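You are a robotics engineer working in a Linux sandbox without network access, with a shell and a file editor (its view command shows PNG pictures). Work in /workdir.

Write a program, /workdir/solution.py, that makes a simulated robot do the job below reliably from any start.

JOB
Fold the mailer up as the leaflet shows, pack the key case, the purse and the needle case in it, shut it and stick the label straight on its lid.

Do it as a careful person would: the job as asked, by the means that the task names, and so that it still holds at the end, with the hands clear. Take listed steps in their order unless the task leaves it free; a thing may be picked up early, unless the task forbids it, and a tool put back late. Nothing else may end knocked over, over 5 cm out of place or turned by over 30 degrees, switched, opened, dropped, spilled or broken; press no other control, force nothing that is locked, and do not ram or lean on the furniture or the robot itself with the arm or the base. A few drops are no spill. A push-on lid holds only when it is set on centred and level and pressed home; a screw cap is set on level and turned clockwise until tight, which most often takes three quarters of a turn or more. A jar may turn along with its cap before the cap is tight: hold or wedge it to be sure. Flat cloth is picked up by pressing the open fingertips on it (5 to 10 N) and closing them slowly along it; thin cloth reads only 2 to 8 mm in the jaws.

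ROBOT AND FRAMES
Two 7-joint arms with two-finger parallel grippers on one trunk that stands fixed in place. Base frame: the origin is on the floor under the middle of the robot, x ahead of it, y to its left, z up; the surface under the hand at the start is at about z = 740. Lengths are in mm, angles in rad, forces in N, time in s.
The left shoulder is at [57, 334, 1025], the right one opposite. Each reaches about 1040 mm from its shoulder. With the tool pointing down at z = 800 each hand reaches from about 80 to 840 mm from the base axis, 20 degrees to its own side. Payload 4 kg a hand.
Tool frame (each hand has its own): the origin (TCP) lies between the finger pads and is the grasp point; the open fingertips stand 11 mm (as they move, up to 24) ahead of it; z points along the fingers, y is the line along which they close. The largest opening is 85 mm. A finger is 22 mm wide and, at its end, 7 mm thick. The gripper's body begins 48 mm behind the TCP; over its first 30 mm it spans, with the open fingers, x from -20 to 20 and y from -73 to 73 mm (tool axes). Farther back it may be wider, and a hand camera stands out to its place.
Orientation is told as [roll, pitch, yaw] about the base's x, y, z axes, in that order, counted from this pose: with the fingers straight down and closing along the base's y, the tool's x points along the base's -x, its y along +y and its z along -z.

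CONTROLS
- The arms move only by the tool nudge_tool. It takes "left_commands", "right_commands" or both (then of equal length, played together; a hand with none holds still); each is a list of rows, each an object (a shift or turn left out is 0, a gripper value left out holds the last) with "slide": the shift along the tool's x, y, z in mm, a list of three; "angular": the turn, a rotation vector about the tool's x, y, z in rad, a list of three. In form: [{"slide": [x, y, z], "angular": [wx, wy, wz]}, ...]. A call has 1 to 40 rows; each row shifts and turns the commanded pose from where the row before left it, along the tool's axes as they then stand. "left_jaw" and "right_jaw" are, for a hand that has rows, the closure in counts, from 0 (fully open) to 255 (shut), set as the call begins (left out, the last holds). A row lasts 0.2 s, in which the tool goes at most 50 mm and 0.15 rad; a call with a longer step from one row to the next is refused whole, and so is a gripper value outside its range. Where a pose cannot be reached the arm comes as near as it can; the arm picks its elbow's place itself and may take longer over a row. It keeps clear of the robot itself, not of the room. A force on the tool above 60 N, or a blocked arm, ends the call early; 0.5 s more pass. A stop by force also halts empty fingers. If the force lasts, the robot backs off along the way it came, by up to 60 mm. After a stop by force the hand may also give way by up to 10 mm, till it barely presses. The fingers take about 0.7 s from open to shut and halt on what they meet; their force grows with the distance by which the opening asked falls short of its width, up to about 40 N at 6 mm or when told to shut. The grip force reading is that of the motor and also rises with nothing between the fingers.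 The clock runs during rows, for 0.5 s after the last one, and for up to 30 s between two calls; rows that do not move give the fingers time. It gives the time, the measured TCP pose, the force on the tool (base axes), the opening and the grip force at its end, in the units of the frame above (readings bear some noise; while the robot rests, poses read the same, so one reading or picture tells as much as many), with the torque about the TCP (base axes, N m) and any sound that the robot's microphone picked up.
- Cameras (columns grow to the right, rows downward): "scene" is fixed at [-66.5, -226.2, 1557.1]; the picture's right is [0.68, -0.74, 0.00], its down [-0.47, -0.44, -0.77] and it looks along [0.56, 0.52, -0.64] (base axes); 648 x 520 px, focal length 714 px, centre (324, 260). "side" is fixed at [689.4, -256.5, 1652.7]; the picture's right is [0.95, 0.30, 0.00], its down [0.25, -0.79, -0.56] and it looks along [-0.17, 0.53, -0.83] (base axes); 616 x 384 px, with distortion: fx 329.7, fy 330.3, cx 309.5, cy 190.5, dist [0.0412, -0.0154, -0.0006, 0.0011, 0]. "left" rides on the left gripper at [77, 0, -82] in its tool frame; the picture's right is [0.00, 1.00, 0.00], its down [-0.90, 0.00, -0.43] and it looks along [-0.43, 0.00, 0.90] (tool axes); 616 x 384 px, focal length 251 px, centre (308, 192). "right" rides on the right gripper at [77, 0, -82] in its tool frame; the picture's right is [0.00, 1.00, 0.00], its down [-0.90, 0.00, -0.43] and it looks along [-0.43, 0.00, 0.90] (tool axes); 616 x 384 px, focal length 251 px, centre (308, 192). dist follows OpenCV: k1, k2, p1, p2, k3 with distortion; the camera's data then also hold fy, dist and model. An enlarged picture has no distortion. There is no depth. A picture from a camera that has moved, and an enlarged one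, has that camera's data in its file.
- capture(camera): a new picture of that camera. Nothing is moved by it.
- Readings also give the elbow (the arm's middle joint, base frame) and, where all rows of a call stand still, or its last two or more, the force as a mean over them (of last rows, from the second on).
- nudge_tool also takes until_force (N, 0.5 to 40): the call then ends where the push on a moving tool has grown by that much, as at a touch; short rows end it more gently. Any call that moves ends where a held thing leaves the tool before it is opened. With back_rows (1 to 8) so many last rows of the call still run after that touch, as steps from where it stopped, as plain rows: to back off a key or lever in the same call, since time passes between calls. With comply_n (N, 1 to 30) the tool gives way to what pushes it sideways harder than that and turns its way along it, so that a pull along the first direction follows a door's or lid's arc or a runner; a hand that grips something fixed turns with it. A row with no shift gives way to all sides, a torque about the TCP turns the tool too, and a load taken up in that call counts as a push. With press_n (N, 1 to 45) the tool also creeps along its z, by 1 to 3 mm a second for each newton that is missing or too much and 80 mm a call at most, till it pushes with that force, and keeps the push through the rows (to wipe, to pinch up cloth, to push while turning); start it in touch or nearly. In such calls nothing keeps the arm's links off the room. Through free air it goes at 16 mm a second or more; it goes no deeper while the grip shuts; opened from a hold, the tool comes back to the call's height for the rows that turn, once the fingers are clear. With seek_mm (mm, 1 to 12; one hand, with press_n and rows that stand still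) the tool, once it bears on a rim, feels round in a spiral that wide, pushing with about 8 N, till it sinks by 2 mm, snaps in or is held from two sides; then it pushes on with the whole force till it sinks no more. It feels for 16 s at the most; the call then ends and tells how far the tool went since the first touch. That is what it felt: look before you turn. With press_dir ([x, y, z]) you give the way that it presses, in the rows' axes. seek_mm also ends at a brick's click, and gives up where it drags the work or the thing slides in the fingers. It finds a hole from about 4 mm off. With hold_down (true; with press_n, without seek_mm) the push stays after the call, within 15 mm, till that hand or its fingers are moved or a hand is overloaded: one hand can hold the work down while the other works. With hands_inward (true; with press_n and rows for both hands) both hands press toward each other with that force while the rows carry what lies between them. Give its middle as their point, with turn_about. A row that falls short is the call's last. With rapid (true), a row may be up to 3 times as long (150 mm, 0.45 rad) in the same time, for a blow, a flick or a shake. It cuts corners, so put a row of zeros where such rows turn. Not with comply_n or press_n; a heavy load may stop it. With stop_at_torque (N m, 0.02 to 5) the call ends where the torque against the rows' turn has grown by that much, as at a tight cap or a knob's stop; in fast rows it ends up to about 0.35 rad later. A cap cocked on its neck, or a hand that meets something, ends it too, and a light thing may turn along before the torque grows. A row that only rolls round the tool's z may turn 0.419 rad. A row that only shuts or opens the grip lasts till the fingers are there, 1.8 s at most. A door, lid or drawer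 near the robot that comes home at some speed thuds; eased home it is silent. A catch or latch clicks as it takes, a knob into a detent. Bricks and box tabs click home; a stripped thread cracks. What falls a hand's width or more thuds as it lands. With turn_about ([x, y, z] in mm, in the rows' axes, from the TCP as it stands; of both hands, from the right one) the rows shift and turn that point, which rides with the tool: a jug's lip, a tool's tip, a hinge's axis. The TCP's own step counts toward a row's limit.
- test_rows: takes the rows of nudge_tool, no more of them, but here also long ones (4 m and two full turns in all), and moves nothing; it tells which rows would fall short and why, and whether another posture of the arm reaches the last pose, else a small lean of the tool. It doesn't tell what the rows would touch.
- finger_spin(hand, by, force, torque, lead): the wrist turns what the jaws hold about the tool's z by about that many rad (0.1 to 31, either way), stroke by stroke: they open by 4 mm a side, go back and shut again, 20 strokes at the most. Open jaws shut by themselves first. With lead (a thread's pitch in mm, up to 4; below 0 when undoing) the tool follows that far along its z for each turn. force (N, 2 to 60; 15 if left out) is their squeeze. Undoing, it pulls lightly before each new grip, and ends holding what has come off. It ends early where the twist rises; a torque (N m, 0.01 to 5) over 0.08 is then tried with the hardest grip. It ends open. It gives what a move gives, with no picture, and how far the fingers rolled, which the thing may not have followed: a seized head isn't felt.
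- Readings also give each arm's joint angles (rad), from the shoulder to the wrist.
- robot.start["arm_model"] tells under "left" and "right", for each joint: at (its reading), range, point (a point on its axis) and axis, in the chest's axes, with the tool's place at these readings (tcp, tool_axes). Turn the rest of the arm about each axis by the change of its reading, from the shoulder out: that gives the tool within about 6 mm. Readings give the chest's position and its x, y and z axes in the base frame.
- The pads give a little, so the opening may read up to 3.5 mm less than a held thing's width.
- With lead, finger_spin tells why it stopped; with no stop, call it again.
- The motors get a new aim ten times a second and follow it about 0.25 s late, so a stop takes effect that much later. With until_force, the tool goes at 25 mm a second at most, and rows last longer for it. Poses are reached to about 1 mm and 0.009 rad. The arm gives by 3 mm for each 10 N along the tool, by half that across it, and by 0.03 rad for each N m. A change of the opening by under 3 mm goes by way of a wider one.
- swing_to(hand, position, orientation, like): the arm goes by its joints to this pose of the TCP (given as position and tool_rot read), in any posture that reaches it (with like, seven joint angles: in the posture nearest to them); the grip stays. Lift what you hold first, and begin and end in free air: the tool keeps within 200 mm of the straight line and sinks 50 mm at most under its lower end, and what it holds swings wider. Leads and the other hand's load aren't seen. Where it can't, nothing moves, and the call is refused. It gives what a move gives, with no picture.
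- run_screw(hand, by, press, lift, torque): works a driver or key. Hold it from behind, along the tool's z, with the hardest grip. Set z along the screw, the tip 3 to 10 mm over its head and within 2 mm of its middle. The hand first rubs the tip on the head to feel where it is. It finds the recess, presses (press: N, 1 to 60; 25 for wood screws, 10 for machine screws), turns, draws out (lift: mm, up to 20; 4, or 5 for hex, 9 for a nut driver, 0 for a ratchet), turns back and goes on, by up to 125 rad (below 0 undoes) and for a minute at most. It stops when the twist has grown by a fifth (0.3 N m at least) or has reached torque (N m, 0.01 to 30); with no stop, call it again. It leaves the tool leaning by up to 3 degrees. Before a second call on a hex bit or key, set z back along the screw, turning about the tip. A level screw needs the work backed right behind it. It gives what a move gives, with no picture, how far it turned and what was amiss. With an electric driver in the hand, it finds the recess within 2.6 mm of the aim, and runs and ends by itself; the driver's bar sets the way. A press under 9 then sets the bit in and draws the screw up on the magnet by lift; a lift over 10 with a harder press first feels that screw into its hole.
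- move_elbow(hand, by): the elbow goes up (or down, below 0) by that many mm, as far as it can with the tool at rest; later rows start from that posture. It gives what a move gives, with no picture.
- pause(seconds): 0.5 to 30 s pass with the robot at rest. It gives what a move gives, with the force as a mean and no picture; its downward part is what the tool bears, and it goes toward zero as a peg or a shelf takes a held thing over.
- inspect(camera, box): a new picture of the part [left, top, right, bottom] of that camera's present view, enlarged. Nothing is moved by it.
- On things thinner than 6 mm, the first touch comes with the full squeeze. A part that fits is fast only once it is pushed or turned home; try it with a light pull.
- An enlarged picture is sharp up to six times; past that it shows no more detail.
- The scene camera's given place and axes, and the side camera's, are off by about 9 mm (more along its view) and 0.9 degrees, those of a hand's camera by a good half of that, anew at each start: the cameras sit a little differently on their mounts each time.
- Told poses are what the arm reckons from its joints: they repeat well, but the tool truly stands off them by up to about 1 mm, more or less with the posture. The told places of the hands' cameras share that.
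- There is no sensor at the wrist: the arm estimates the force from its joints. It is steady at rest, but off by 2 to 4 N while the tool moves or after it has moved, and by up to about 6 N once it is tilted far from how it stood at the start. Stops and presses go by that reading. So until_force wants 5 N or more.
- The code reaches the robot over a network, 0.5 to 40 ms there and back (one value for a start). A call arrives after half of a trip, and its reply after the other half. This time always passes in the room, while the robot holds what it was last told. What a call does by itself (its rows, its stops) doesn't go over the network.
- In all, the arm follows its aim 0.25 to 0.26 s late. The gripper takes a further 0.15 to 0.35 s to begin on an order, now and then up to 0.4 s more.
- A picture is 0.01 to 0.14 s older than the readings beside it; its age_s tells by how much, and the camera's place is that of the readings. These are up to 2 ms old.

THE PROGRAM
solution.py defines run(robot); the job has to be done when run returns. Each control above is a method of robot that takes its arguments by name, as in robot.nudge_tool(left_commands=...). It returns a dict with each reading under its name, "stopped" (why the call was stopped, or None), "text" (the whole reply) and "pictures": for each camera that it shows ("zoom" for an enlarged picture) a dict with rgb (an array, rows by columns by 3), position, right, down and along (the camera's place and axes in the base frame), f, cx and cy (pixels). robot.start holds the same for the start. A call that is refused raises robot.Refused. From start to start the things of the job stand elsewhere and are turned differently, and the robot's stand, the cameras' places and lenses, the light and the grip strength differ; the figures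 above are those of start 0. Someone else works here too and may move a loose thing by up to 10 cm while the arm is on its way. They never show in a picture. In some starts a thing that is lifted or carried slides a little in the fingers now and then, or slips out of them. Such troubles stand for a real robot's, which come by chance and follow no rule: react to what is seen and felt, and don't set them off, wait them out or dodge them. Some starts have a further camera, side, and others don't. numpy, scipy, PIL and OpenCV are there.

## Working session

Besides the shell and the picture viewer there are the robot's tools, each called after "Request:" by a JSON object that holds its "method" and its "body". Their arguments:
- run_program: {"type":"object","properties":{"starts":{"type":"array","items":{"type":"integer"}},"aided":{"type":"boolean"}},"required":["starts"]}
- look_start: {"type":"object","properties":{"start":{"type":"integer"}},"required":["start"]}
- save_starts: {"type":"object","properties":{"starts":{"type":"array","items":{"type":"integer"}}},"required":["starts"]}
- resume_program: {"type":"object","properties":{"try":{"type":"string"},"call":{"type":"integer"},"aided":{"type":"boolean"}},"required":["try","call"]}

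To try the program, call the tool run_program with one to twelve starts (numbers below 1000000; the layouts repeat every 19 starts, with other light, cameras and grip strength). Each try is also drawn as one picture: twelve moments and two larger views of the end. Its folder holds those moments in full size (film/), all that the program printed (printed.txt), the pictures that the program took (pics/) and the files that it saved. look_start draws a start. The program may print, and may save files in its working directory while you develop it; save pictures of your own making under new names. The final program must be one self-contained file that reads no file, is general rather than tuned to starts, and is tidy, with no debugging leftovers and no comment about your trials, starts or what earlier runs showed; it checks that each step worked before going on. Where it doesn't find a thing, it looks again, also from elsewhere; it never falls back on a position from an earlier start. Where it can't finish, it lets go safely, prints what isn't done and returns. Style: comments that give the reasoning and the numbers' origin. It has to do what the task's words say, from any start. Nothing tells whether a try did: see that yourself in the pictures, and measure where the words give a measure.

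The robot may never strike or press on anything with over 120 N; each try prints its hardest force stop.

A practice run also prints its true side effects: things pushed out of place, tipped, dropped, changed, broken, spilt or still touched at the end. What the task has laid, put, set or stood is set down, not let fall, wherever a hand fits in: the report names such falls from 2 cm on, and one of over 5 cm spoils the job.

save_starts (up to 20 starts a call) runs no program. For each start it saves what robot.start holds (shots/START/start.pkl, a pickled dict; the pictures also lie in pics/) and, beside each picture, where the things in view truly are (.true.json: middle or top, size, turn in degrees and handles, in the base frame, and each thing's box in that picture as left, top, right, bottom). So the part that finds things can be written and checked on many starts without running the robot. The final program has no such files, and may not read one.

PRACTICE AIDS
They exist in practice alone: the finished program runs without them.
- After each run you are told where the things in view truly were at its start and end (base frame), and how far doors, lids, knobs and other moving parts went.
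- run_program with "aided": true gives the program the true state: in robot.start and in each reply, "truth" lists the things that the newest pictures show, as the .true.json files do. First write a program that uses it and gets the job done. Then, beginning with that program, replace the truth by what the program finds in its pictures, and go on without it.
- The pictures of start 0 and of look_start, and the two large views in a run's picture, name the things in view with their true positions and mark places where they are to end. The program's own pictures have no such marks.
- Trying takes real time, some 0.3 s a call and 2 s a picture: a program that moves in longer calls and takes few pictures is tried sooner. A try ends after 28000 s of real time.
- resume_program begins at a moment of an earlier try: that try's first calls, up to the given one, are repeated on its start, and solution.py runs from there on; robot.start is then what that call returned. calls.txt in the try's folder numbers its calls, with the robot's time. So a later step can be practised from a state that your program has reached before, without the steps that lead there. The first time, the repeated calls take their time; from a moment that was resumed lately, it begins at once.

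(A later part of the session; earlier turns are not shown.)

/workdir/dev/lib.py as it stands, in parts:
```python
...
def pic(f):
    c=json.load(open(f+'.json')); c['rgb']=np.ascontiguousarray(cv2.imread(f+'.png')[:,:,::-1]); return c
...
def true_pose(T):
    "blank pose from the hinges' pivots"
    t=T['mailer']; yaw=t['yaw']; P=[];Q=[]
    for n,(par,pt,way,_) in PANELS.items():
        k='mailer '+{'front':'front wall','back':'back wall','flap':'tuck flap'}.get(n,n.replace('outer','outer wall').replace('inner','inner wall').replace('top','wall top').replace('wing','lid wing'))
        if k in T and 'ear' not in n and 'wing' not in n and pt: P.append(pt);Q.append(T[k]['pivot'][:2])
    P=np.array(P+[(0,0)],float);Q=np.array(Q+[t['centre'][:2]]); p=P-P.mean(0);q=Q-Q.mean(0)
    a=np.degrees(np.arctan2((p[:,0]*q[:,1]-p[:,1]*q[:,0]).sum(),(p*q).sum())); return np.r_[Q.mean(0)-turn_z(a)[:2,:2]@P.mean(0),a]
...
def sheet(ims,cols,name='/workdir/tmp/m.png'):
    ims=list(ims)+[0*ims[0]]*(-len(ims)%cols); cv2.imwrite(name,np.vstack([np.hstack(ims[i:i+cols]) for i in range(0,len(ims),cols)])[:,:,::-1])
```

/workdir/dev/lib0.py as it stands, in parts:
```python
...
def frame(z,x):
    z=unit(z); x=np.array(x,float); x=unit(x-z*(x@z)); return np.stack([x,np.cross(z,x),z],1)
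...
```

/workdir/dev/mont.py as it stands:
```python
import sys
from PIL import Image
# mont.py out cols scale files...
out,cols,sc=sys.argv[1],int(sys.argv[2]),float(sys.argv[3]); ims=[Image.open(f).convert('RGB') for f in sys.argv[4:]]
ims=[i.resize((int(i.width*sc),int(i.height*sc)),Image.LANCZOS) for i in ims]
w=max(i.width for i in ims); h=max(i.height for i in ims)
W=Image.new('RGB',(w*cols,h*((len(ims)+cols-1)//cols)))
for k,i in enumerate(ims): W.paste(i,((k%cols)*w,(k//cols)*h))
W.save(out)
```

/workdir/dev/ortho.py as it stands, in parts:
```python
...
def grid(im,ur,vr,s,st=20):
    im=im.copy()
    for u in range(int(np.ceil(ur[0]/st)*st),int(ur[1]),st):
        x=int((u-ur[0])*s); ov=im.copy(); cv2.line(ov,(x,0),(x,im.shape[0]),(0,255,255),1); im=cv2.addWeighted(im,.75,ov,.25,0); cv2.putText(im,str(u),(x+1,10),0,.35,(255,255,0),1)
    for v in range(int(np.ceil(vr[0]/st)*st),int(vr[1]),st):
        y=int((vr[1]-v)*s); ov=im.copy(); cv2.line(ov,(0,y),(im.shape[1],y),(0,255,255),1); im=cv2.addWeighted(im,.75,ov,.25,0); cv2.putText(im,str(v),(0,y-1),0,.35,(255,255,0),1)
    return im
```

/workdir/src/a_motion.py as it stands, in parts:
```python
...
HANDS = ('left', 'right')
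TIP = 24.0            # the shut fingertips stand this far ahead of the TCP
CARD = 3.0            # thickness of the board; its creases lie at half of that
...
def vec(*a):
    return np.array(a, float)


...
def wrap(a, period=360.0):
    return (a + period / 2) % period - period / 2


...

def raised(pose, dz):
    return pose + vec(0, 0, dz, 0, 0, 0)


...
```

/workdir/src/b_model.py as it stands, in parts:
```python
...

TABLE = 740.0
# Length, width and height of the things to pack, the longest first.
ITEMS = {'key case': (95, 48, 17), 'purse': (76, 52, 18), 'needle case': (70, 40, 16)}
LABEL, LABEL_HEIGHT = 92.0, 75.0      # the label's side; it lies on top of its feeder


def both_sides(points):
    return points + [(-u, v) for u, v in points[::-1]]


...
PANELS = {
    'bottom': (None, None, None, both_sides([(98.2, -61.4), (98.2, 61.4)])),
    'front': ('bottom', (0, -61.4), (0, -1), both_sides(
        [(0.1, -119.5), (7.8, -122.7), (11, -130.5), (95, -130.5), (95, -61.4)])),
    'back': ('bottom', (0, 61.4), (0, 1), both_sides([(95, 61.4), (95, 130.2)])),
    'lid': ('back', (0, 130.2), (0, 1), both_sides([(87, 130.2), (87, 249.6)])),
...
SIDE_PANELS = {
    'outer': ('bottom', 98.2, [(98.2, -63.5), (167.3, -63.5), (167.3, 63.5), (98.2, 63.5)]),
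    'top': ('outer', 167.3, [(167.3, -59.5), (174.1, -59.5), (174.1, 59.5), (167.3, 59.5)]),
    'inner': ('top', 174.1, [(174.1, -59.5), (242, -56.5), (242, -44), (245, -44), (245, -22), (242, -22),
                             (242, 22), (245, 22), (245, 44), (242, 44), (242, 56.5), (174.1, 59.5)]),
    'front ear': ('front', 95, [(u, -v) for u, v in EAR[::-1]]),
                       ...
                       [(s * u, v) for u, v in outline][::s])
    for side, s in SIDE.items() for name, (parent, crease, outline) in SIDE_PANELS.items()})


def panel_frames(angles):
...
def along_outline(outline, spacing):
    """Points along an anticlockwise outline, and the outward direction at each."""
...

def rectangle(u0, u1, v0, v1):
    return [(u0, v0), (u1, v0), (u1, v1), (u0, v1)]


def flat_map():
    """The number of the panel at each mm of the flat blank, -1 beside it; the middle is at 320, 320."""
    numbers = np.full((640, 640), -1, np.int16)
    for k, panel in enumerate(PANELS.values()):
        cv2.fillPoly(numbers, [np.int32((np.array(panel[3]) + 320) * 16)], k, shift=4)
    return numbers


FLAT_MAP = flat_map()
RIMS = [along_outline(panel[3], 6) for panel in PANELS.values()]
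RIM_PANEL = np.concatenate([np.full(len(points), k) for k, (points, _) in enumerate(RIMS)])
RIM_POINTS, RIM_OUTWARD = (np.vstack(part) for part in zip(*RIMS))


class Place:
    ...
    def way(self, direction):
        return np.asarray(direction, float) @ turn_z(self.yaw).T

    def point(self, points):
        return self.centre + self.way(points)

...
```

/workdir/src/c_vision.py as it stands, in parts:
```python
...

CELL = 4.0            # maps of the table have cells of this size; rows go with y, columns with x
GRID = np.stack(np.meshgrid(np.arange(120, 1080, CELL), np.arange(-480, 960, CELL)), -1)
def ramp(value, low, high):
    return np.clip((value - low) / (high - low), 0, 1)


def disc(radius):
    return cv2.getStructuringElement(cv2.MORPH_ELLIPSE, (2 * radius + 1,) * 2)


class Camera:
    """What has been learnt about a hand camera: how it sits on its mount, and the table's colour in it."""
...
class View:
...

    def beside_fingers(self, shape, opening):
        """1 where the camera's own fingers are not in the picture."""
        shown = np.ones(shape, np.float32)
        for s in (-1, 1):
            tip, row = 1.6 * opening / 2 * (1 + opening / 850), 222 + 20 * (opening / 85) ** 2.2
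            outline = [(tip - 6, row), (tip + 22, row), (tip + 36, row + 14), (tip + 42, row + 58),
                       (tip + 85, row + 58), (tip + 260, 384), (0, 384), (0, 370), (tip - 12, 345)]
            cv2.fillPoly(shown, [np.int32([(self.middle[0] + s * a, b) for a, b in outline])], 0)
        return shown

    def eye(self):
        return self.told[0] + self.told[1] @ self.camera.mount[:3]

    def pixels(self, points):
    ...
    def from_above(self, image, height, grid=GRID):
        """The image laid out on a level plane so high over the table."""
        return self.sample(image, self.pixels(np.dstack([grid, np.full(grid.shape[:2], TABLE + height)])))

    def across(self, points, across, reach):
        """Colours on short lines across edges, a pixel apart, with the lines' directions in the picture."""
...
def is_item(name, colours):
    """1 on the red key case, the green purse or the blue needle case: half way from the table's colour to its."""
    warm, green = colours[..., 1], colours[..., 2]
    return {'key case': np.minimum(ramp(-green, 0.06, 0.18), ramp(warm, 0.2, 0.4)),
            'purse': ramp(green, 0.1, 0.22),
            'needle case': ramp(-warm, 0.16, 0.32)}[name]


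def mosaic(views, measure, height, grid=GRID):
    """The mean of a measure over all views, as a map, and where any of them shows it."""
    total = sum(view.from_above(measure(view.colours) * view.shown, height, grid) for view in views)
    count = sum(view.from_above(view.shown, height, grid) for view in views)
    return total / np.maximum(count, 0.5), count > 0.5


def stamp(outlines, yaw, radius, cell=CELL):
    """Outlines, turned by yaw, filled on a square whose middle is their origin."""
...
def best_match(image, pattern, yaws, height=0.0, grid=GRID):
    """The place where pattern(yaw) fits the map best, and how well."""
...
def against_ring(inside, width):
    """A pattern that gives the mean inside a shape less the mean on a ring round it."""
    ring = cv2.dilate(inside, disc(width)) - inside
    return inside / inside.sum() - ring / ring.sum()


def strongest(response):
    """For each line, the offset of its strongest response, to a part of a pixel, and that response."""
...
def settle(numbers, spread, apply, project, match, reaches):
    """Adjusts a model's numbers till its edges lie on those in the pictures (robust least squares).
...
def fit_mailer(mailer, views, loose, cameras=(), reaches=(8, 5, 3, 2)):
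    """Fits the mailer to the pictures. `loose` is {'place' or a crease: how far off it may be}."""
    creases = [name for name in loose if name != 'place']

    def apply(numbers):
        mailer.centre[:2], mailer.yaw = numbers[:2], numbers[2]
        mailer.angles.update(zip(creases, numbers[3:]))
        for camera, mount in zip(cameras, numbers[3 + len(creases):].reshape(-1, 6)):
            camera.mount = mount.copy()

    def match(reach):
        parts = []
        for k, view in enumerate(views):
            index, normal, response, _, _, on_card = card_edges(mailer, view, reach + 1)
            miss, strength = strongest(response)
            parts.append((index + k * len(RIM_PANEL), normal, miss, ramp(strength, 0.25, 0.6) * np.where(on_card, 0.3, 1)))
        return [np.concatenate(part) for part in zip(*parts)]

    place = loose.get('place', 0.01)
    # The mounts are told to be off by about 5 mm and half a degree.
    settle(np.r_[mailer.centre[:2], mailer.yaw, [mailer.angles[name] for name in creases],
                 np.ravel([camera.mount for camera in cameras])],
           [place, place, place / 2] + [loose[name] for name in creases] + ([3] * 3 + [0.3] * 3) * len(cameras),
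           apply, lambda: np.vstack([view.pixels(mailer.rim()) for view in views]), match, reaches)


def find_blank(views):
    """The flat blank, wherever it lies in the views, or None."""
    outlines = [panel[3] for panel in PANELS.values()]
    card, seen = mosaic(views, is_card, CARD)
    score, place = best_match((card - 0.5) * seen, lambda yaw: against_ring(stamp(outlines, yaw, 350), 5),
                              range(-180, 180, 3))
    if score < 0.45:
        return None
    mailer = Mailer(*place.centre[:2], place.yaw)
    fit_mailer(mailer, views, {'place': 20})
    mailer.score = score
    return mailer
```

View /workdir/tmp/m.png

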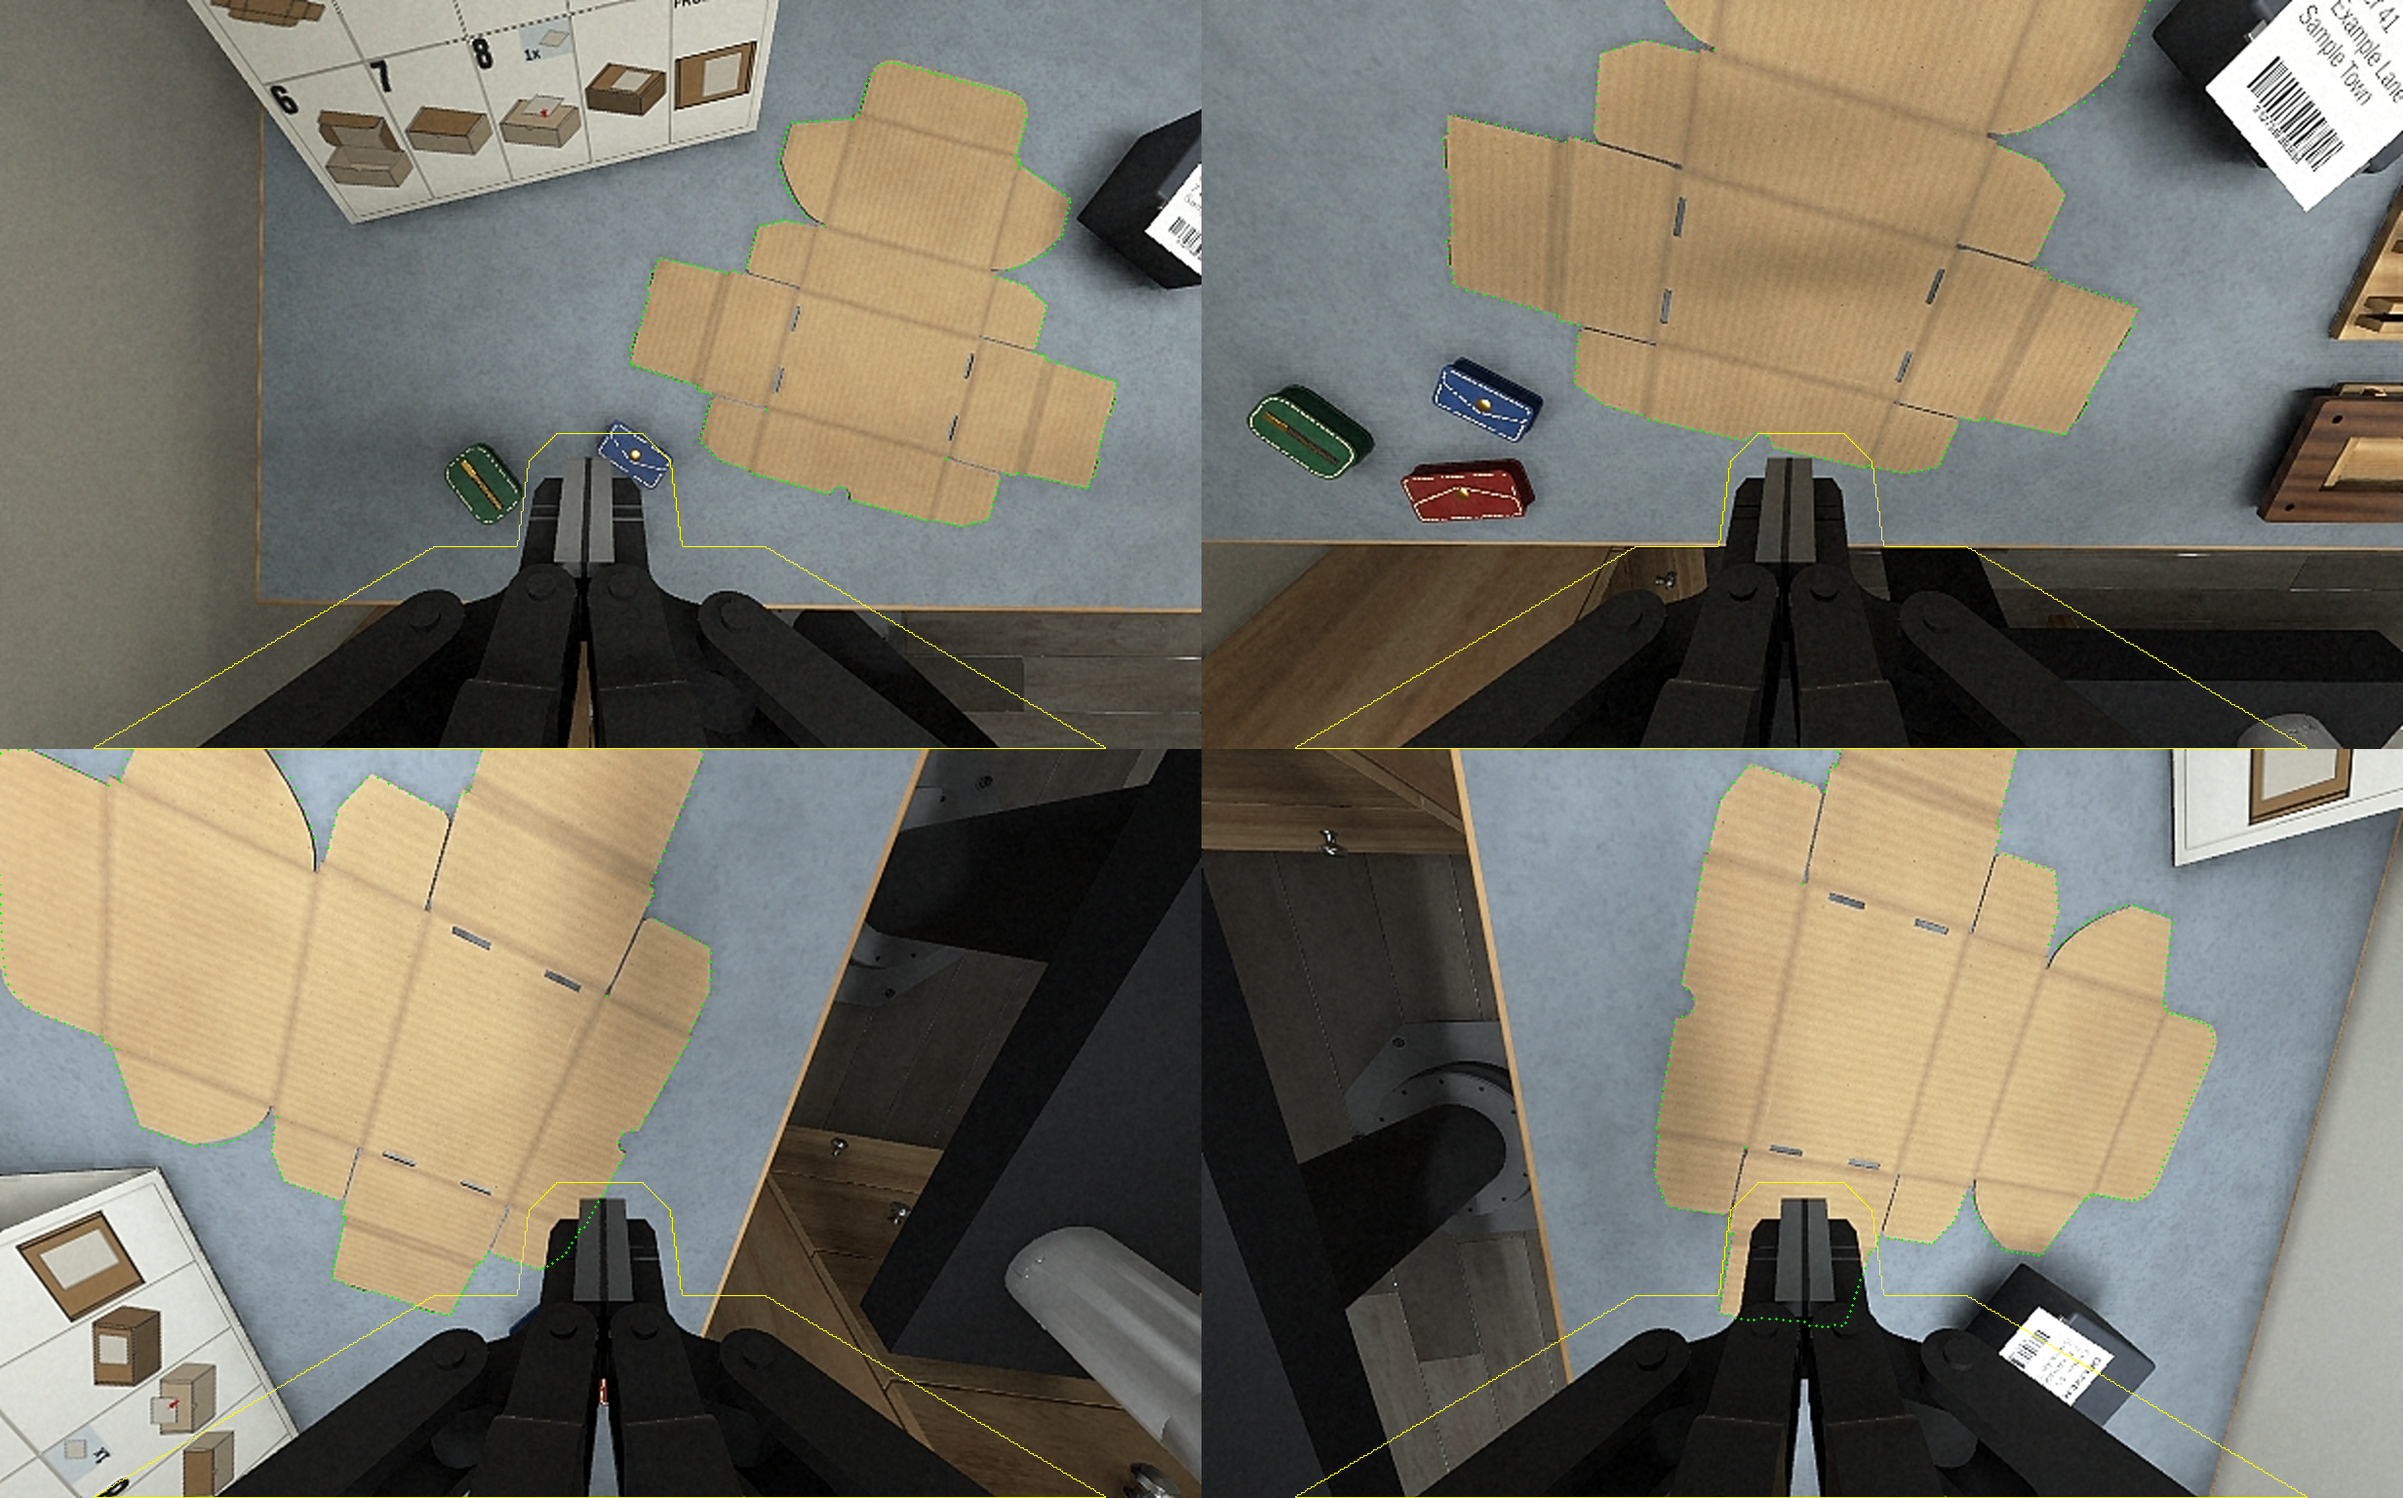

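```bash
cd /workdir && python - <<'E'
s=open('src/c_vision.py').read()
a=s.index('    def beside_fingers'); b=s.index('    def eye(self)')
s=s[:a]+'''    def beside_fingers(self, shape, opening):
        """1 where the camera's own fingers and their links are not in the picture."""
        shown, y, z = np.ones(shape, np.uint8), opening / 2, TIP - shortening(opening)
        for s in (-1, 1):
            for half, outline in ((11, [(y, z), (y + 13, z), (y + 13, z - 45), (y, z - 45)]),
                                  (15, [(y, z - 38), (y + 30, z - 42), (66, -62), (66, -80), (0, -80), (0, -52)])):
                corners = np.array([(x, s * a, b) for x in (-half, half) for a, b in outline])
                local = (corners - CAMERA_AT) @ CAMERA_AXES
                pixels = self.pixels(self.told[0] + local @ self.told[1].T)
                cv2.fillConvexPoly(shown, cv2.convexHull(np.int32(pixels)), 0)
        return np.float32(cv2.erode(shown, disc(6 if self.camera.mount.any() else 16)))

'''+s[b:]
s=s.replace('''CELL = 4.0 ''','''# A hand's camera in tool axes: its place, and its right, down and viewing directions as columns.
CAMERA_AT, CAMERA_AXES = vec(77, 0, -82), np.array([[0, -0.903, -0.43], [1, 0, 0], [0, -0.43, 0.903]])
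CELL = 4.0 ''')
s=s.replace("([3] * 3 + [0.3] * 3)","[3, 3, 6, 0.4, 0.4, 0.4]")
s+='''

def find_item(name, views, grid=GRID):
    """Where an item lies on the table, or None: the patch of its colour that has its size."""
    length, width, height = ITEMS[name]
    cell = grid[0, 1, 0] - grid[0, 0, 0]
    colour, _ = mosaic(views, lambda colours: is_item(name, colours), height, grid)
    colour = cv2.morphologyEx(colour, cv2.MORPH_CLOSE, disc(int(6 / cell)))      # bridges stitching and zip
    outline = [rectangle(-length / 2, length / 2, -width / 2, width / 2)]
    pattern = lambda yaw: against_ring(stamp(outline, yaw, 75, cell), int(np.ceil(9 / cell)))
    score, place = best_match(colour, pattern, range(-90, 90, 10), 0, grid)
    score, place = best_match(colour, pattern, place.yaw + np.arange(-8, 9, 2), 0, grid)
    place.score = score
    return place if score > 0.4 else None


def find_label(views, grid=GRID):
    """The label on its feeder, or None: a white square with the dark feeder behind and beside it."""
    cell = grid[0, 1, 0] - grid[0, 0, 0]
    light, seen = mosaic(views, lambda colours: np.clip(colours[..., 0], -0.5, 0.4), LABEL_HEIGHT, grid)
    light = cv2.morphologyEx(light, cv2.MORPH_CLOSE, disc(int(5 / cell)))      # wipes out the print

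    def pattern(yaw):
        label = stamp([rectangle(-LABEL / 2, LABEL / 2, -LABEL / 2, LABEL / 2)], yaw, 120, cell)
        feeder = stamp([FEEDER], yaw, 120, cell) & ~label
        return (against_ring(label, int(12 / cell)) + label / label.sum() - feeder / feeder.sum()) / 2
    score, place = best_match(light, pattern, range(-180, 180, 6), LABEL_HEIGHT, grid)
    place.score = score
    return place if score > 0.3 else None


def fit_label(place, views, loose=10.0, slack=0.01):
    """Fits a level label's outline to the pictures; gives the share of its edge that shows there."""
    rim, outward = along_outline(rectangle(-LABEL / 2, LABEL / 2, -LABEL / 2, LABEL / 2), 3)

    def apply(numbers):
        place.centre, place.yaw = numbers[:3].copy(), numbers[3]

    def match(reach):
        parts = []
        for k, view in enumerate(views):
            colours, shown, normal = view.across(place.point(rim), place.way(outward), reach + 2)
            # Paper is brighter than all round it. Undoing the logarithm keeps blur from shifting the edge.
            light = np.exp(colours[..., 0])
            step = (light[:, :-2] - light[:, 2:]) / light.max(1, keepdims=True) * shown[:, :-2] * shown[:, 2:]
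            miss, strength = strongest(step * 2.5)
            parts.append((np.arange(len(rim)) + k * len(rim), normal, miss, ramp(strength, 0.1, 0.3)))
        return [np.concatenate(part) for part in zip(*parts)]

    settle(np.r_[place.centre, place.yaw], [loose, loose, slack, loose], apply,
           lambda: np.vstack([view.pixels(place.point(rim)) for view in views]), match, (10, 6, 3, 2))
    _, _, miss, weight = match(3)
    return np.mean(weight * (np.abs(miss) < 1.5))


def bare_table(view):
    """1 where the picture shows the bare table: large, smooth patches of its colour."""
    soft = cv2.GaussianBlur(view.colours, (0, 0), 1.0)
    slope = np.hypot(*np.gradient(soft, axis=(0, 1))).max(-1)
    even = (slope < 0.03) & (np.abs(soft[..., 1]) < 0.18) & (np.abs(soft[..., 2]) < 0.07) & (soft[..., 0] > -1)
    count, patches = cv2.connectedComponents(np.uint8(even & (view.shown > 0)), connectivity=4)
    size = np.bincount(patches.ravel(), minlength=count)
    light, warm = (np.bincount(patches.ravel(), part.ravel(), count) / np.maximum(size, 1)
                   for part in (view.light, view.warm))
    good = (size > 1500) & (np.abs(light) < 0.4) & (warm < 0.08)
    good[0] = False
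    return cv2.dilate(cv2.morphologyEx(np.uint8(good[patches]), cv2.MORPH_CLOSE, disc(2)), disc(2))


def height_map(views, mailer, items, label):
    """How high the things that stay may reach at each cell, and the x of the table's near edge.

    A point is free if some camera saw the table, the blank or an item through it.
    """
    outlines = [mailer.point([(u, v, CARD) for u, v in panel[3]]) for panel in PANELS.values()]
    for name, item in items.items():
        length, width, height = ITEMS[name]
        outline = rectangle(-length / 2 - 10, length / 2 + 10, -width / 2 - 10, width / 2 + 10)
        outlines += [item.point([(u, v, z) for u, v in outline]) for z in (0, height)]
    masks = [bare_table(view) for view in views]
    bare = np.max([view.from_above(mask, 0) for view, mask in zip(views, masks)], 0) > 0.5
    edge = GRID[0, np.argmax(bare[np.abs(GRID[:, 0, 1] - 300) < 450].mean(0) > 0.15), 0] - 6
    for view, mask in zip(views, masks):
        low = np.zeros_like(mask)
        for outline in outlines:
            cv2.fillPoly(low, [np.int32(view.pixels(outline).round())], 1)
        mask |= cv2.dilate(low, disc(3)) & np.uint8(view.shown)
        mask[:] = cv2.morphologyEx(mask, cv2.MORPH_CLOSE, disc(2))
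    heights = np.full(GRID.shape[:2], 400.0)
    for height in (260, 200, 160, 120, 90, 60, 30, 0):
        heights[np.max([view.from_above(mask, height) for view, mask in zip(views, masks)], 0) > 0.5] = height
    heights[GRID[..., 0] < edge + 16] = 0      # the table's edging and the air before it
    heights[covered(label, [FEEDER, rectangle(-LABEL / 2, LABEL / 2, -LABEL / 2, LABEL / 2)])] = LABEL_HEIGHT
    return heights, edge


def covered(place, outlines):
    """The cells of the map under outlines given in a place's frame."""
    cells = np.zeros(GRID.shape[:2], np.uint8)
    for outline in outlines:
        corners = place.point([(u, v, 0) for u, v in outline])[:, :2]
        cv2.fillPoly(cells, [np.int32((corners - GRID[0, 0]) / CELL * 16)], 1, shift=4)
    return cells > 0


def grid_round(point, radius, cell):
    steps = np.arange(-radius, radius, cell)
    return np.stack(np.meshgrid(point[0] + steps, point[1] + steps), -1)
'''
open('src/c_vision.py','w').write(s)
s=open('src/a_motion.py').read()
s=s.replace('''def raised(pose''','''def shortening(opening):
    """How much farther back the fingertips stand than when shut: 13 mm when wide open."""
    return 13 * (opening / 85) ** 2.2


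def raised(pose''')
open('src/a_motion.py','w').write(s)
s=open('src/b_model.py').read()
s=s.replace('''def both_sides(points):''','''FEEDER = [(-60, -23), (60, -23), (60, 96), (-60, 96)]      # the feeder's outline, from the label's middle


def both_sides(points):''').replace("top of its feeder\n\n\nFEEDER","top of its feeder\nFEEDER")
open('src/b_model.py','w').write(s)
E
cat > tmp/t2.py <<'E'
exec(open('/workdir/dev/lib.py').read())
import pickle
ims=[]; sets=sys.argv[1:3]
for n in (0,2,4,7,8,9,10,13,15,17):
    C={h:Camera() for h in HANDS}; t0=time.time(); D=f'runs/062_start{n}/'
    V=[view(D+f'{v}_{h}',C[h]) for h,s in zip(HANDS,sets) for v in s]
    T=pic(D+'M_right')['truth']; tp=true_pose(T)
    m=find_blank(V); fit_mailer(m,V,{'place':20},list(C.values()))
    V=[view(D+f'{v}_{h}',C[h]) for h,s in zip(HANDS,sets) for v in s]
    err=lambda p,k,per:'none' if p is None else '%.2f %s'%(p.score,np.r_[p.centre[:2]-T[k]['centre'][:2],wrap(p.yaw-T[k]['yaw'],per)])
    items={k:find_item(k,V) for k in ITEMS}; lab=find_label(V)
    s=[err(p,k,180) for k,p in items.items()]+['L',err(lab,'label',360)]
    H,edge=height_map(V,m,{k:p for k,p in items.items() if p},lab)
    for vv in 'LM':
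        q=fit_label(lab,[view(D+vv+'_right',C['right'])],slack=3); s+=[err(lab,'label',360)[4:],'z%.1f q%.2f'%(lab.centre[2]-815,q)]
    print(n,edge,*s,'%.1fs'%(time.time()-t0))
    im=cv2.applyColorMap(np.uint8(np.clip(H*1.2,0,255)),cv2.COLORMAP_JET)[:,:,::-1].copy(); im[H==0]=255
    im[covered(m,[p[3] for p in PANELS.values()])&(H==0)]=(220,190,140)
    ims.append(cv2.resize(im.transpose(1,0,2)[::-1,::-1],None,fx=1.5,fy=1.5,interpolation=0))
    pickle.dump((H,edge,(*m.centre[:2],m.yaw),{k:(*p.centre[:2],p.yaw) for k,p in items.items()},(*lab.centre[:2],lab.yaw)),open(f'tmp/map{n}.pkl','wb'))
sheet(ims,4)
E
python tmp/t2.py AC AC
```

```text
0 254.0 0.66 [ 1.  1. -3.] 0.70 [-5. -9. -3.] 0.49 [ -2.  -7. -19.] L 0.64 [-3.  3. -1.]  [-2.1  1.  -0.6] z1.0 q1.00  [-3.6 -0.8 -0.3] z1.9 q0.92 1.9s
2 302.0 0.63 [2. 2. 0.] 0.81 [ 1. -2. -2.] 0.53 [-5. -6. 11.] L 0.68 [-1.  1.  0.]  [-1.3  2.7 -0.2] z2.3 q1.00  [-5.   0.5 -0.1] z2.5 q0.91 1.8s
4 354.0 0.74 [-2.  2. -1.] 0.73 [ 1. -1.  5.] 0.62 [-1. -3.  1.] L 0.64 [ 1. -4.  1.]  [-0.4  0.3 -0.5] z2.2 q0.98  [-1.1  0.3 -0.5] z2.2 q0.95 1.8s
7 302.0 0.66 [-3. -4. -2.] 0.78 [-6. -3. -2.] 0.58 [ -1.  -9. -10.] L 0.65 [1. 0. 1.]  [-1.4 -0.1  0. ] z2.7 q0.98  [-2.5 -1.4 -0.1] z2.7 q0.82 1.7s
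8 254.0 0.63 [6. 0. 0.] 0.66 [-3. -8. -8.] 0.49 [ 0. -3.  1.] L 0.69 [ 0.  0. -1.]  [-0.9 -1.1 -0.6] z1.9 q1.00  [-2.  -1.3 -0.5] z3.2 q0.86 1.7s
9 354.0 0.71 [-3. -2. -5.] 0.73 [ -2.  -5. -10.] 0.59 [ 1. -7. -4.] L 0.65 [ 1. -1.  1.]  [-0.6  0.7 -0.4] z2.7 q0.98  [-2.4 -0.8 -0.3] z2.4 q0.98 1.7s
10 250.0 0.76 [-3.  1.  2.] 0.71 [ 1. -8.  2.] 0.59 [-3. -7. -4.] L 0.67 [ 0.  1. -1.]  [-2.4  0.1 -0. ] z2.7 q0.99  [-3.5 -0.4 -0.2] z3.9 q0.93 1.7s
13 354.0 0.62 [-2. -4.  0.] 0.63 [-3. -4.  2.] 0.58 [-1. -8.  3.] L 0.62 [ 4. -4.  3.]  [0.5 2.9 0. ] z1.4 q0.97  [-5.3  0.8 -0.2] z2.1 q0.94 1.7s
15 402.0 0.65 [-4. -5.  1.] 0.73 [-4. -4.  1.] 0.62 [-3. -3. -2.] L 0.68 [ 3. -2.  1.]  [-0.4  0.5 -0.6] z3.1 q0.98  [-3.  -0.2 -0.5] z3.3 q0.90 1.7s
17 250.0 0.69 [-5. -5. -3.] 0.75 [-2. -3. -1.] 0.67 [-1. -6.  0.] L 0.70 [-2. -1. -1.]  [-1.3  1.3  0.1] z2.2 q0.99  [-4.1 -1.2  0.4] z3.2 q0.97 1.7s
```

View /workdir/tmp/m.png

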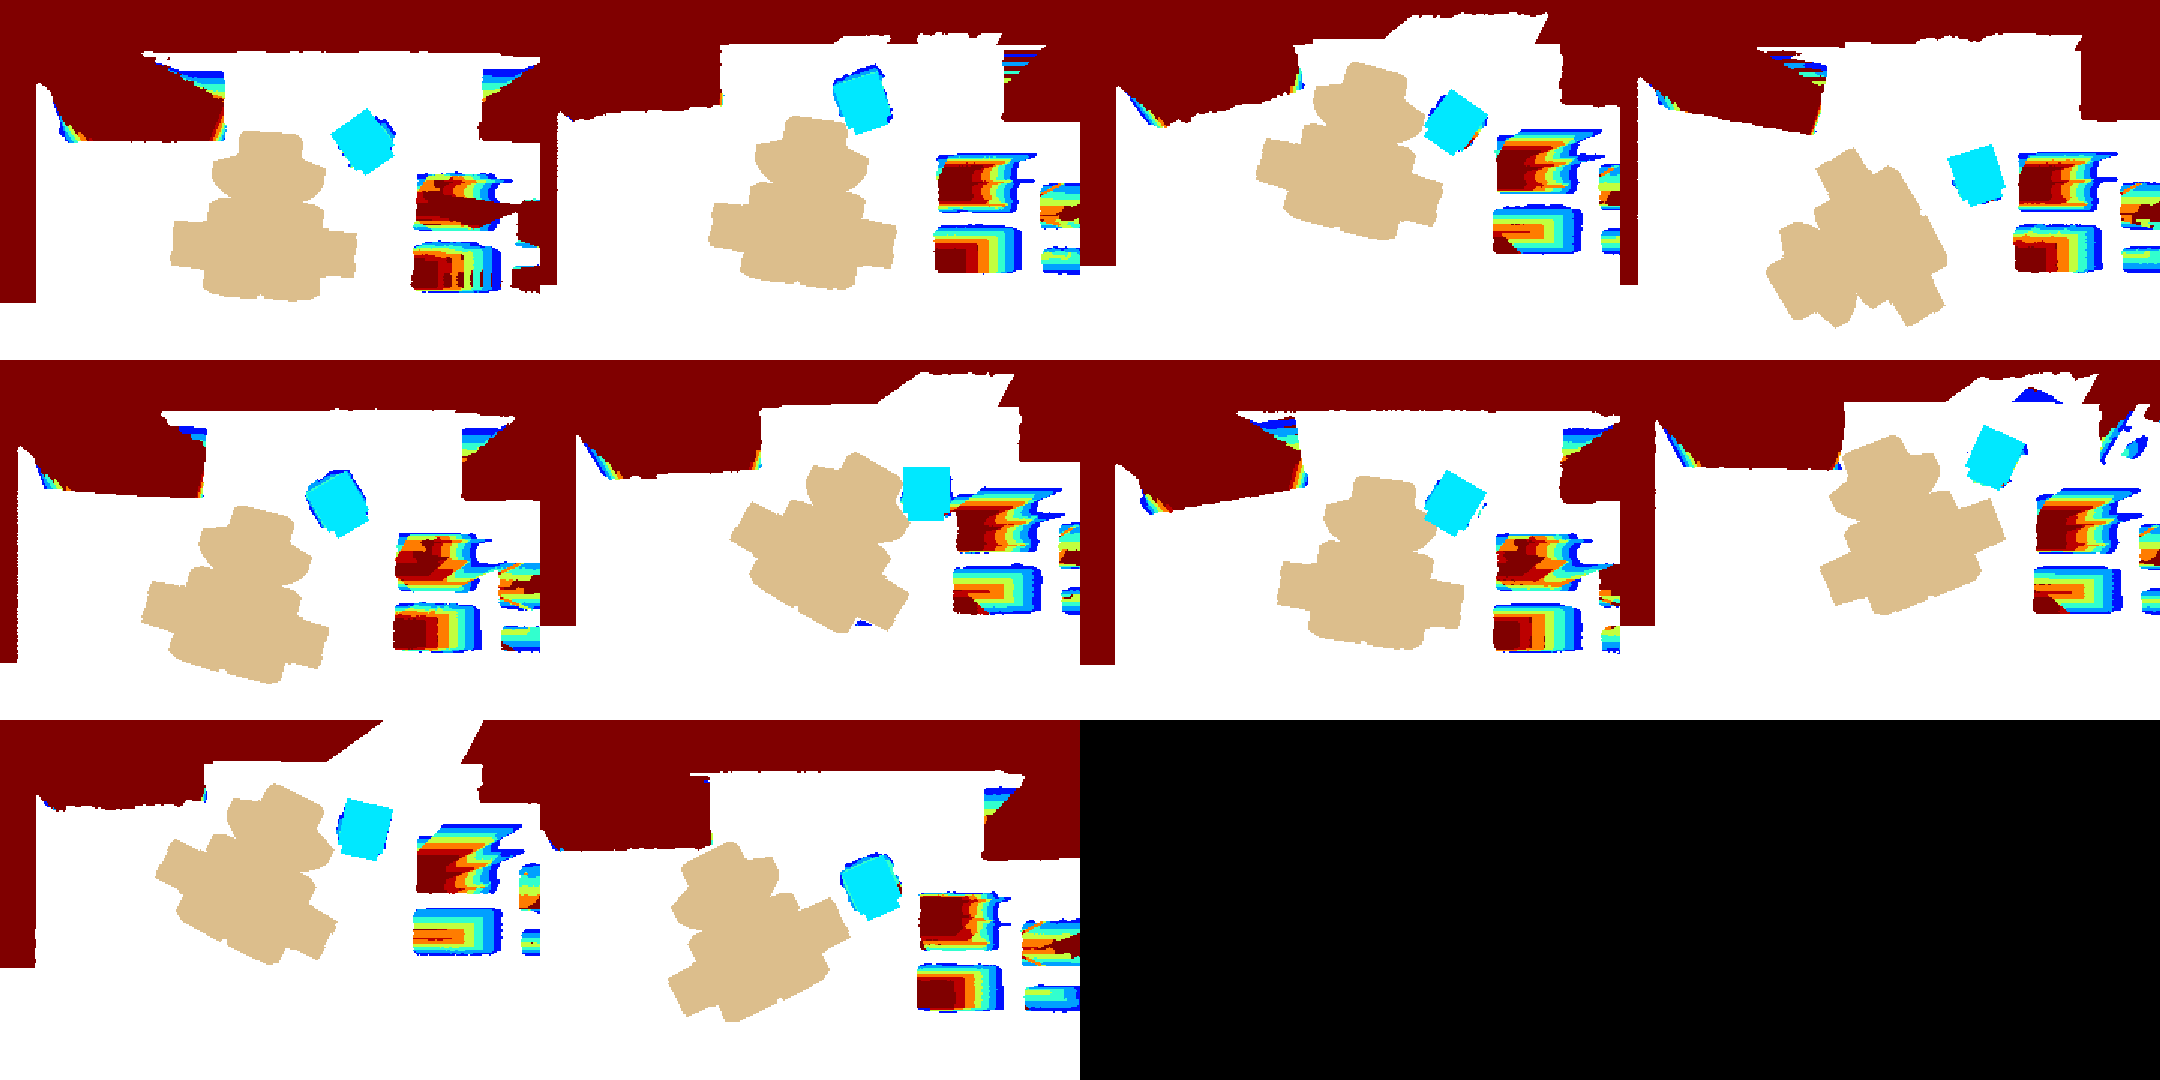

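```bash
cd /workdir && python - <<'E'
s=open('src/c_vision.py').read()
a=s.index('def height_map'); b=s.index('def covered')
s=s[:a]+'''def obstacles(views, mailer, items, label):
    """The cells taken by things that stay where they are, and the x of the table's near edge.

    A cell is free if some camera saw the table, the blank or an item there.
    """
    free = np.max([view.from_above(bare_table(view), 0) for view in views], 0) > 0.5
    edge = GRID[0, np.argmax(free[np.abs(GRID[:, 0, 1] - 300) < 450].mean(0) > 0.15), 0] - 4
    loose = covered(mailer, BLANK)
    for name, item in items.items():
        loose |= covered(item, [item_outline(name, 15)])
    free |= cv2.dilate(np.uint8(loose), disc(3)) > 0
    free |= GRID[..., 0] < edge + 16      # the table's edging and the air before it
    blocked = cv2.morphologyEx(np.uint8(~free), cv2.MORPH_OPEN, disc(3)) > 0      # slivers are shadows
    return blocked & ~covered(label, [FEEDER_ROOM]), edge


'''+s[b:]
s=s.replace('''    length, width, height = ITEMS[name]
    cell = grid''','''    cell = grid''').replace("is_item(name, colours), height, grid)","is_item(name, colours), ITEMS[name][2], grid)")
s=s.replace('''    outline = [rectangle(-length / 2, length / 2, -width / 2, width / 2)]
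    pattern = lambda yaw: against_ring(stamp(outline, yaw, 75, cell)''','''    pattern = lambda yaw: against_ring(stamp([item_outline(name)], yaw, 75, cell)''')
s=s.replace("stamp([rectangle(-LABEL / 2, LABEL / 2, -LABEL / 2, LABEL / 2)], yaw, 120, cell)","stamp([LABEL], yaw, 120, cell)").replace("along_outline(rectangle(-LABEL / 2, LABEL / 2, -LABEL / 2, LABEL / 2), 3)","along_outline(LABEL, 3)")
s=s.replace('''    outlines = [panel[3] for panel in PANELS.values()]
    card, seen''','''    card, seen''').replace("stamp(outlines, yaw, 350)","stamp(BLANK, yaw, 350)")
s=s.replace('''    def apply(numbers):
        place.centre, place.yaw = numbers[:3].copy(), numbers[3]
''','''    glare = [0.0]      # white paper looks a little larger than it is

    def apply(numbers):
        place.centre, place.yaw, glare[0] = numbers[:3].copy(), numbers[3], numbers[4]

    def outline():
        return place.point(rim + glare[0] * outward)
''').replace("view.across(place.point(rim), place","view.across(outline(), place").replace("settle(np.r_[place.centre, place.yaw], [loose, loose, slack, loose], apply","settle(np.r_[place.centre, place.yaw, 0], [loose, loose, slack, loose, 1], apply").replace("view.pixels(place.point(rim))","view.pixels(outline())")
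open('src/c_vision.py','w').write(s)
s=open('src/b_model.py').read()
a=s.index('TABLE = 740'); b=s.index('def both_sides')
s=s[:a]+'''def rectangle(u0, u1, v0, v1):
    return [(u0, v0), (u1, v0), (u1, v1), (u0, v1)]


TABLE = 740.0
# Length, width and height of the things to pack, the longest first.
ITEMS = {'key case': (95, 48, 17), 'purse': (76, 52, 18), 'needle case': (70, 40, 16)}
# The label lies on top of its feeder and juts out by 23 mm. Outlines are from the label's middle.
LABEL, LABEL_HEIGHT = rectangle(-46, 46, -46, 46), 75.0
FEEDER, FEEDER_ROOM = rectangle(-60, 60, -23, 96), rectangle(-80, 80, -60, 116)


def item_outline(name, margin=0):
    u, v = vec(*ITEMS[name][:2]) / 2 + margin
    return rectangle(-u, u, -v, v)


'''+s[b:]
s=s.replace('''def rectangle(u0, u1, v0, v1):
    return [(u0, v0), (u1, v0), (u1, v1), (u0, v1)]


def flat_map''','def flat_map').replace("in SIDE_PANELS.items()})\n","in SIDE_PANELS.items()})\nBLANK = [panel[3] for panel in PANELS.values()]\n")
s=s.replace('''    for k, panel in enumerate(PANELS.values()):
        cv2.fillPoly(numbers, [np.int32((np.array(panel[3]) + 320)''','''    for k, outline in enumerate(BLANK):
        cv2.fillPoly(numbers, [np.int32((np.array(outline) + 320)''').replace("[along_outline(panel[3], 6) for panel in PANELS.values()]","[along_outline(outline, 6) for outline in BLANK]")
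open('src/b_model.py','w').write(s)
s=open('tmp/t2.py').read()
s=s.replace("H,edge=height_map(","H,edge=obstacles(").replace(",slack=3)",")").replace("np.uint8(np.clip(H*1.2,0,255))","np.uint8(H*255)").replace("'z%.1f q%.2f'%(lab.centre[2]-815,q)","'q%.2f'%q")
s=s.replace("    print(n,edge","""    for i,k in enumerate(ITEMS):
        v=view(D+'I%d_left'%i,C['left']); v.shown[:]=1; p=find_item(k,[v],grid_round(items[k].centre,130,1.5)); s+=[err(p,k,180)]
    s=s[4:]
    print(n,edge""")
open('tmp/t2.py','w').write(s)
E
python tmp/t2.py AC AC; ls runs/061_start12/*.png | tr '\n' ' '; python dev/mont.py tmp/m.png 4 .75 $(ls runs/061_start12/z*.png | head -12) $(ls runs/061_start12/pics/*_left.png | tail -13 | head -4)
```

```text
0 256.0 0.64 [-3.  3. -1.]  [-1.5  0.8 -0.7] q1.00  [-1.5 -0.8 -0.3] q0.92 0.61 [4.5 1.5 1. ] 0.58 [-1.5 -5.5  1. ] 0.51 [ 1.5 -3.5  3. ] 2.0s
2 304.0 0.68 [-1.  1.  0.]  [-0.1  2.3 -0.1] q1.00  [-2.3  0.6 -0.1] q0.93 0.63 [10.  4.  0.] 0.61 [ 1.5  0.  -2. ] 0.56 [ 3.  -2.5 -1. ] 1.9s
4 356.0 0.64 [ 1. -4.  1.]  [ 0.7 -0.2 -0.5] q0.98  [ 1.4  0.3 -0.5] q0.96 0.60 [ 1.5 -5.   1. ] 0.61 [4.5 4.  5. ] 0.54 [ 1.  2. -1.] 1.9s
7 304.0 0.65 [1. 0. 1.]  [ 0.  -0.5 -0. ] q0.98  [ 0.4 -1.4 -0.1] q0.82 0.61 [-1.   2.5  0. ] 0.58 [3.5 0.5 2. ] 0.53 [ 8.5 -7.   2. ] 1.9s
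8 256.0 0.69 [ 0.  0. -1.]  [ 0.1 -1.5 -0.6] q1.00  [ 1.6 -1.3 -0.5] q0.86 0.52 [5.  9.5 0. ] 0.51 [ 2. -9.  0.] none 1.9s
9 356.0 0.65 [ 1. -1.  1.]  [ 0.7  0.2 -0.4] q0.98  [ 0.2 -0.9 -0.3] q0.98 0.55 [ 5.  -7.5 -1. ] 0.66 [ 1.5  0.  -4. ] 0.49 [12. -8.  0.] 1.9s
10 252.0 0.67 [ 0.  1. -1.]  [-1.1 -0.4 -0. ] q0.98  [ 0.9 -0.4 -0.2] q0.95 0.57 [2. 3. 0.] 0.59 [ 1.5 -4.5  2. ] 0.48 [  2.  -12.5   2. ] 2.0s
13 356.0 0.62 [ 4. -4.  3.]  [1.2 2.6 0. ] q0.97  [-2.9  0.8 -0.2] q0.94 0.53 [27.  -0.5  0. ] 0.49 [ 8.  -3.5  0. ] none 1.9s
15 404.0 0.68 [ 3. -2.  1.]  [ 1.1 -0.1 -0.6] q0.98  [ 0.7 -0.1 -0.5] q0.91 0.58 [ 2.5  6.  -1. ] 0.58 [1.  5.5 1. ] 0.48 [12.5  0.5 -2. ] 1.8s
17 252.0 0.70 [-2. -1. -1.]  [-0.2  0.9  0.1] q0.99  [-0.4 -1.2  0.4] q0.98 0.59 [ 1.5 -3.  -1. ] 0.57 [ 0. -1.  5.] 0.41 [1. 2. 0.] 1.8s
runs/061_start12/film.png runs/061_start12/v00_begin_left.png runs/061_start12/v00_begin_right.png runs/061_start12/v00_begin_scene.png runs/061_start12/v01_x_right.png runs/061_start12/z04_over.png runs/061_start12/z05_a28.png runs/061_start12/z06_a22.png runs/061_start12/z07_a16.png runs/061_start12/z08_a10.png runs/061_start12/z09_a5.png runs/061_start12/z10_a0.png runs/061_start12/z11_held.png runs/061_start12/z12_open.png runs/061_start12/z13_out.png runs/061_start12/z14_free.png runs/061_start12/z15_done.png 
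```

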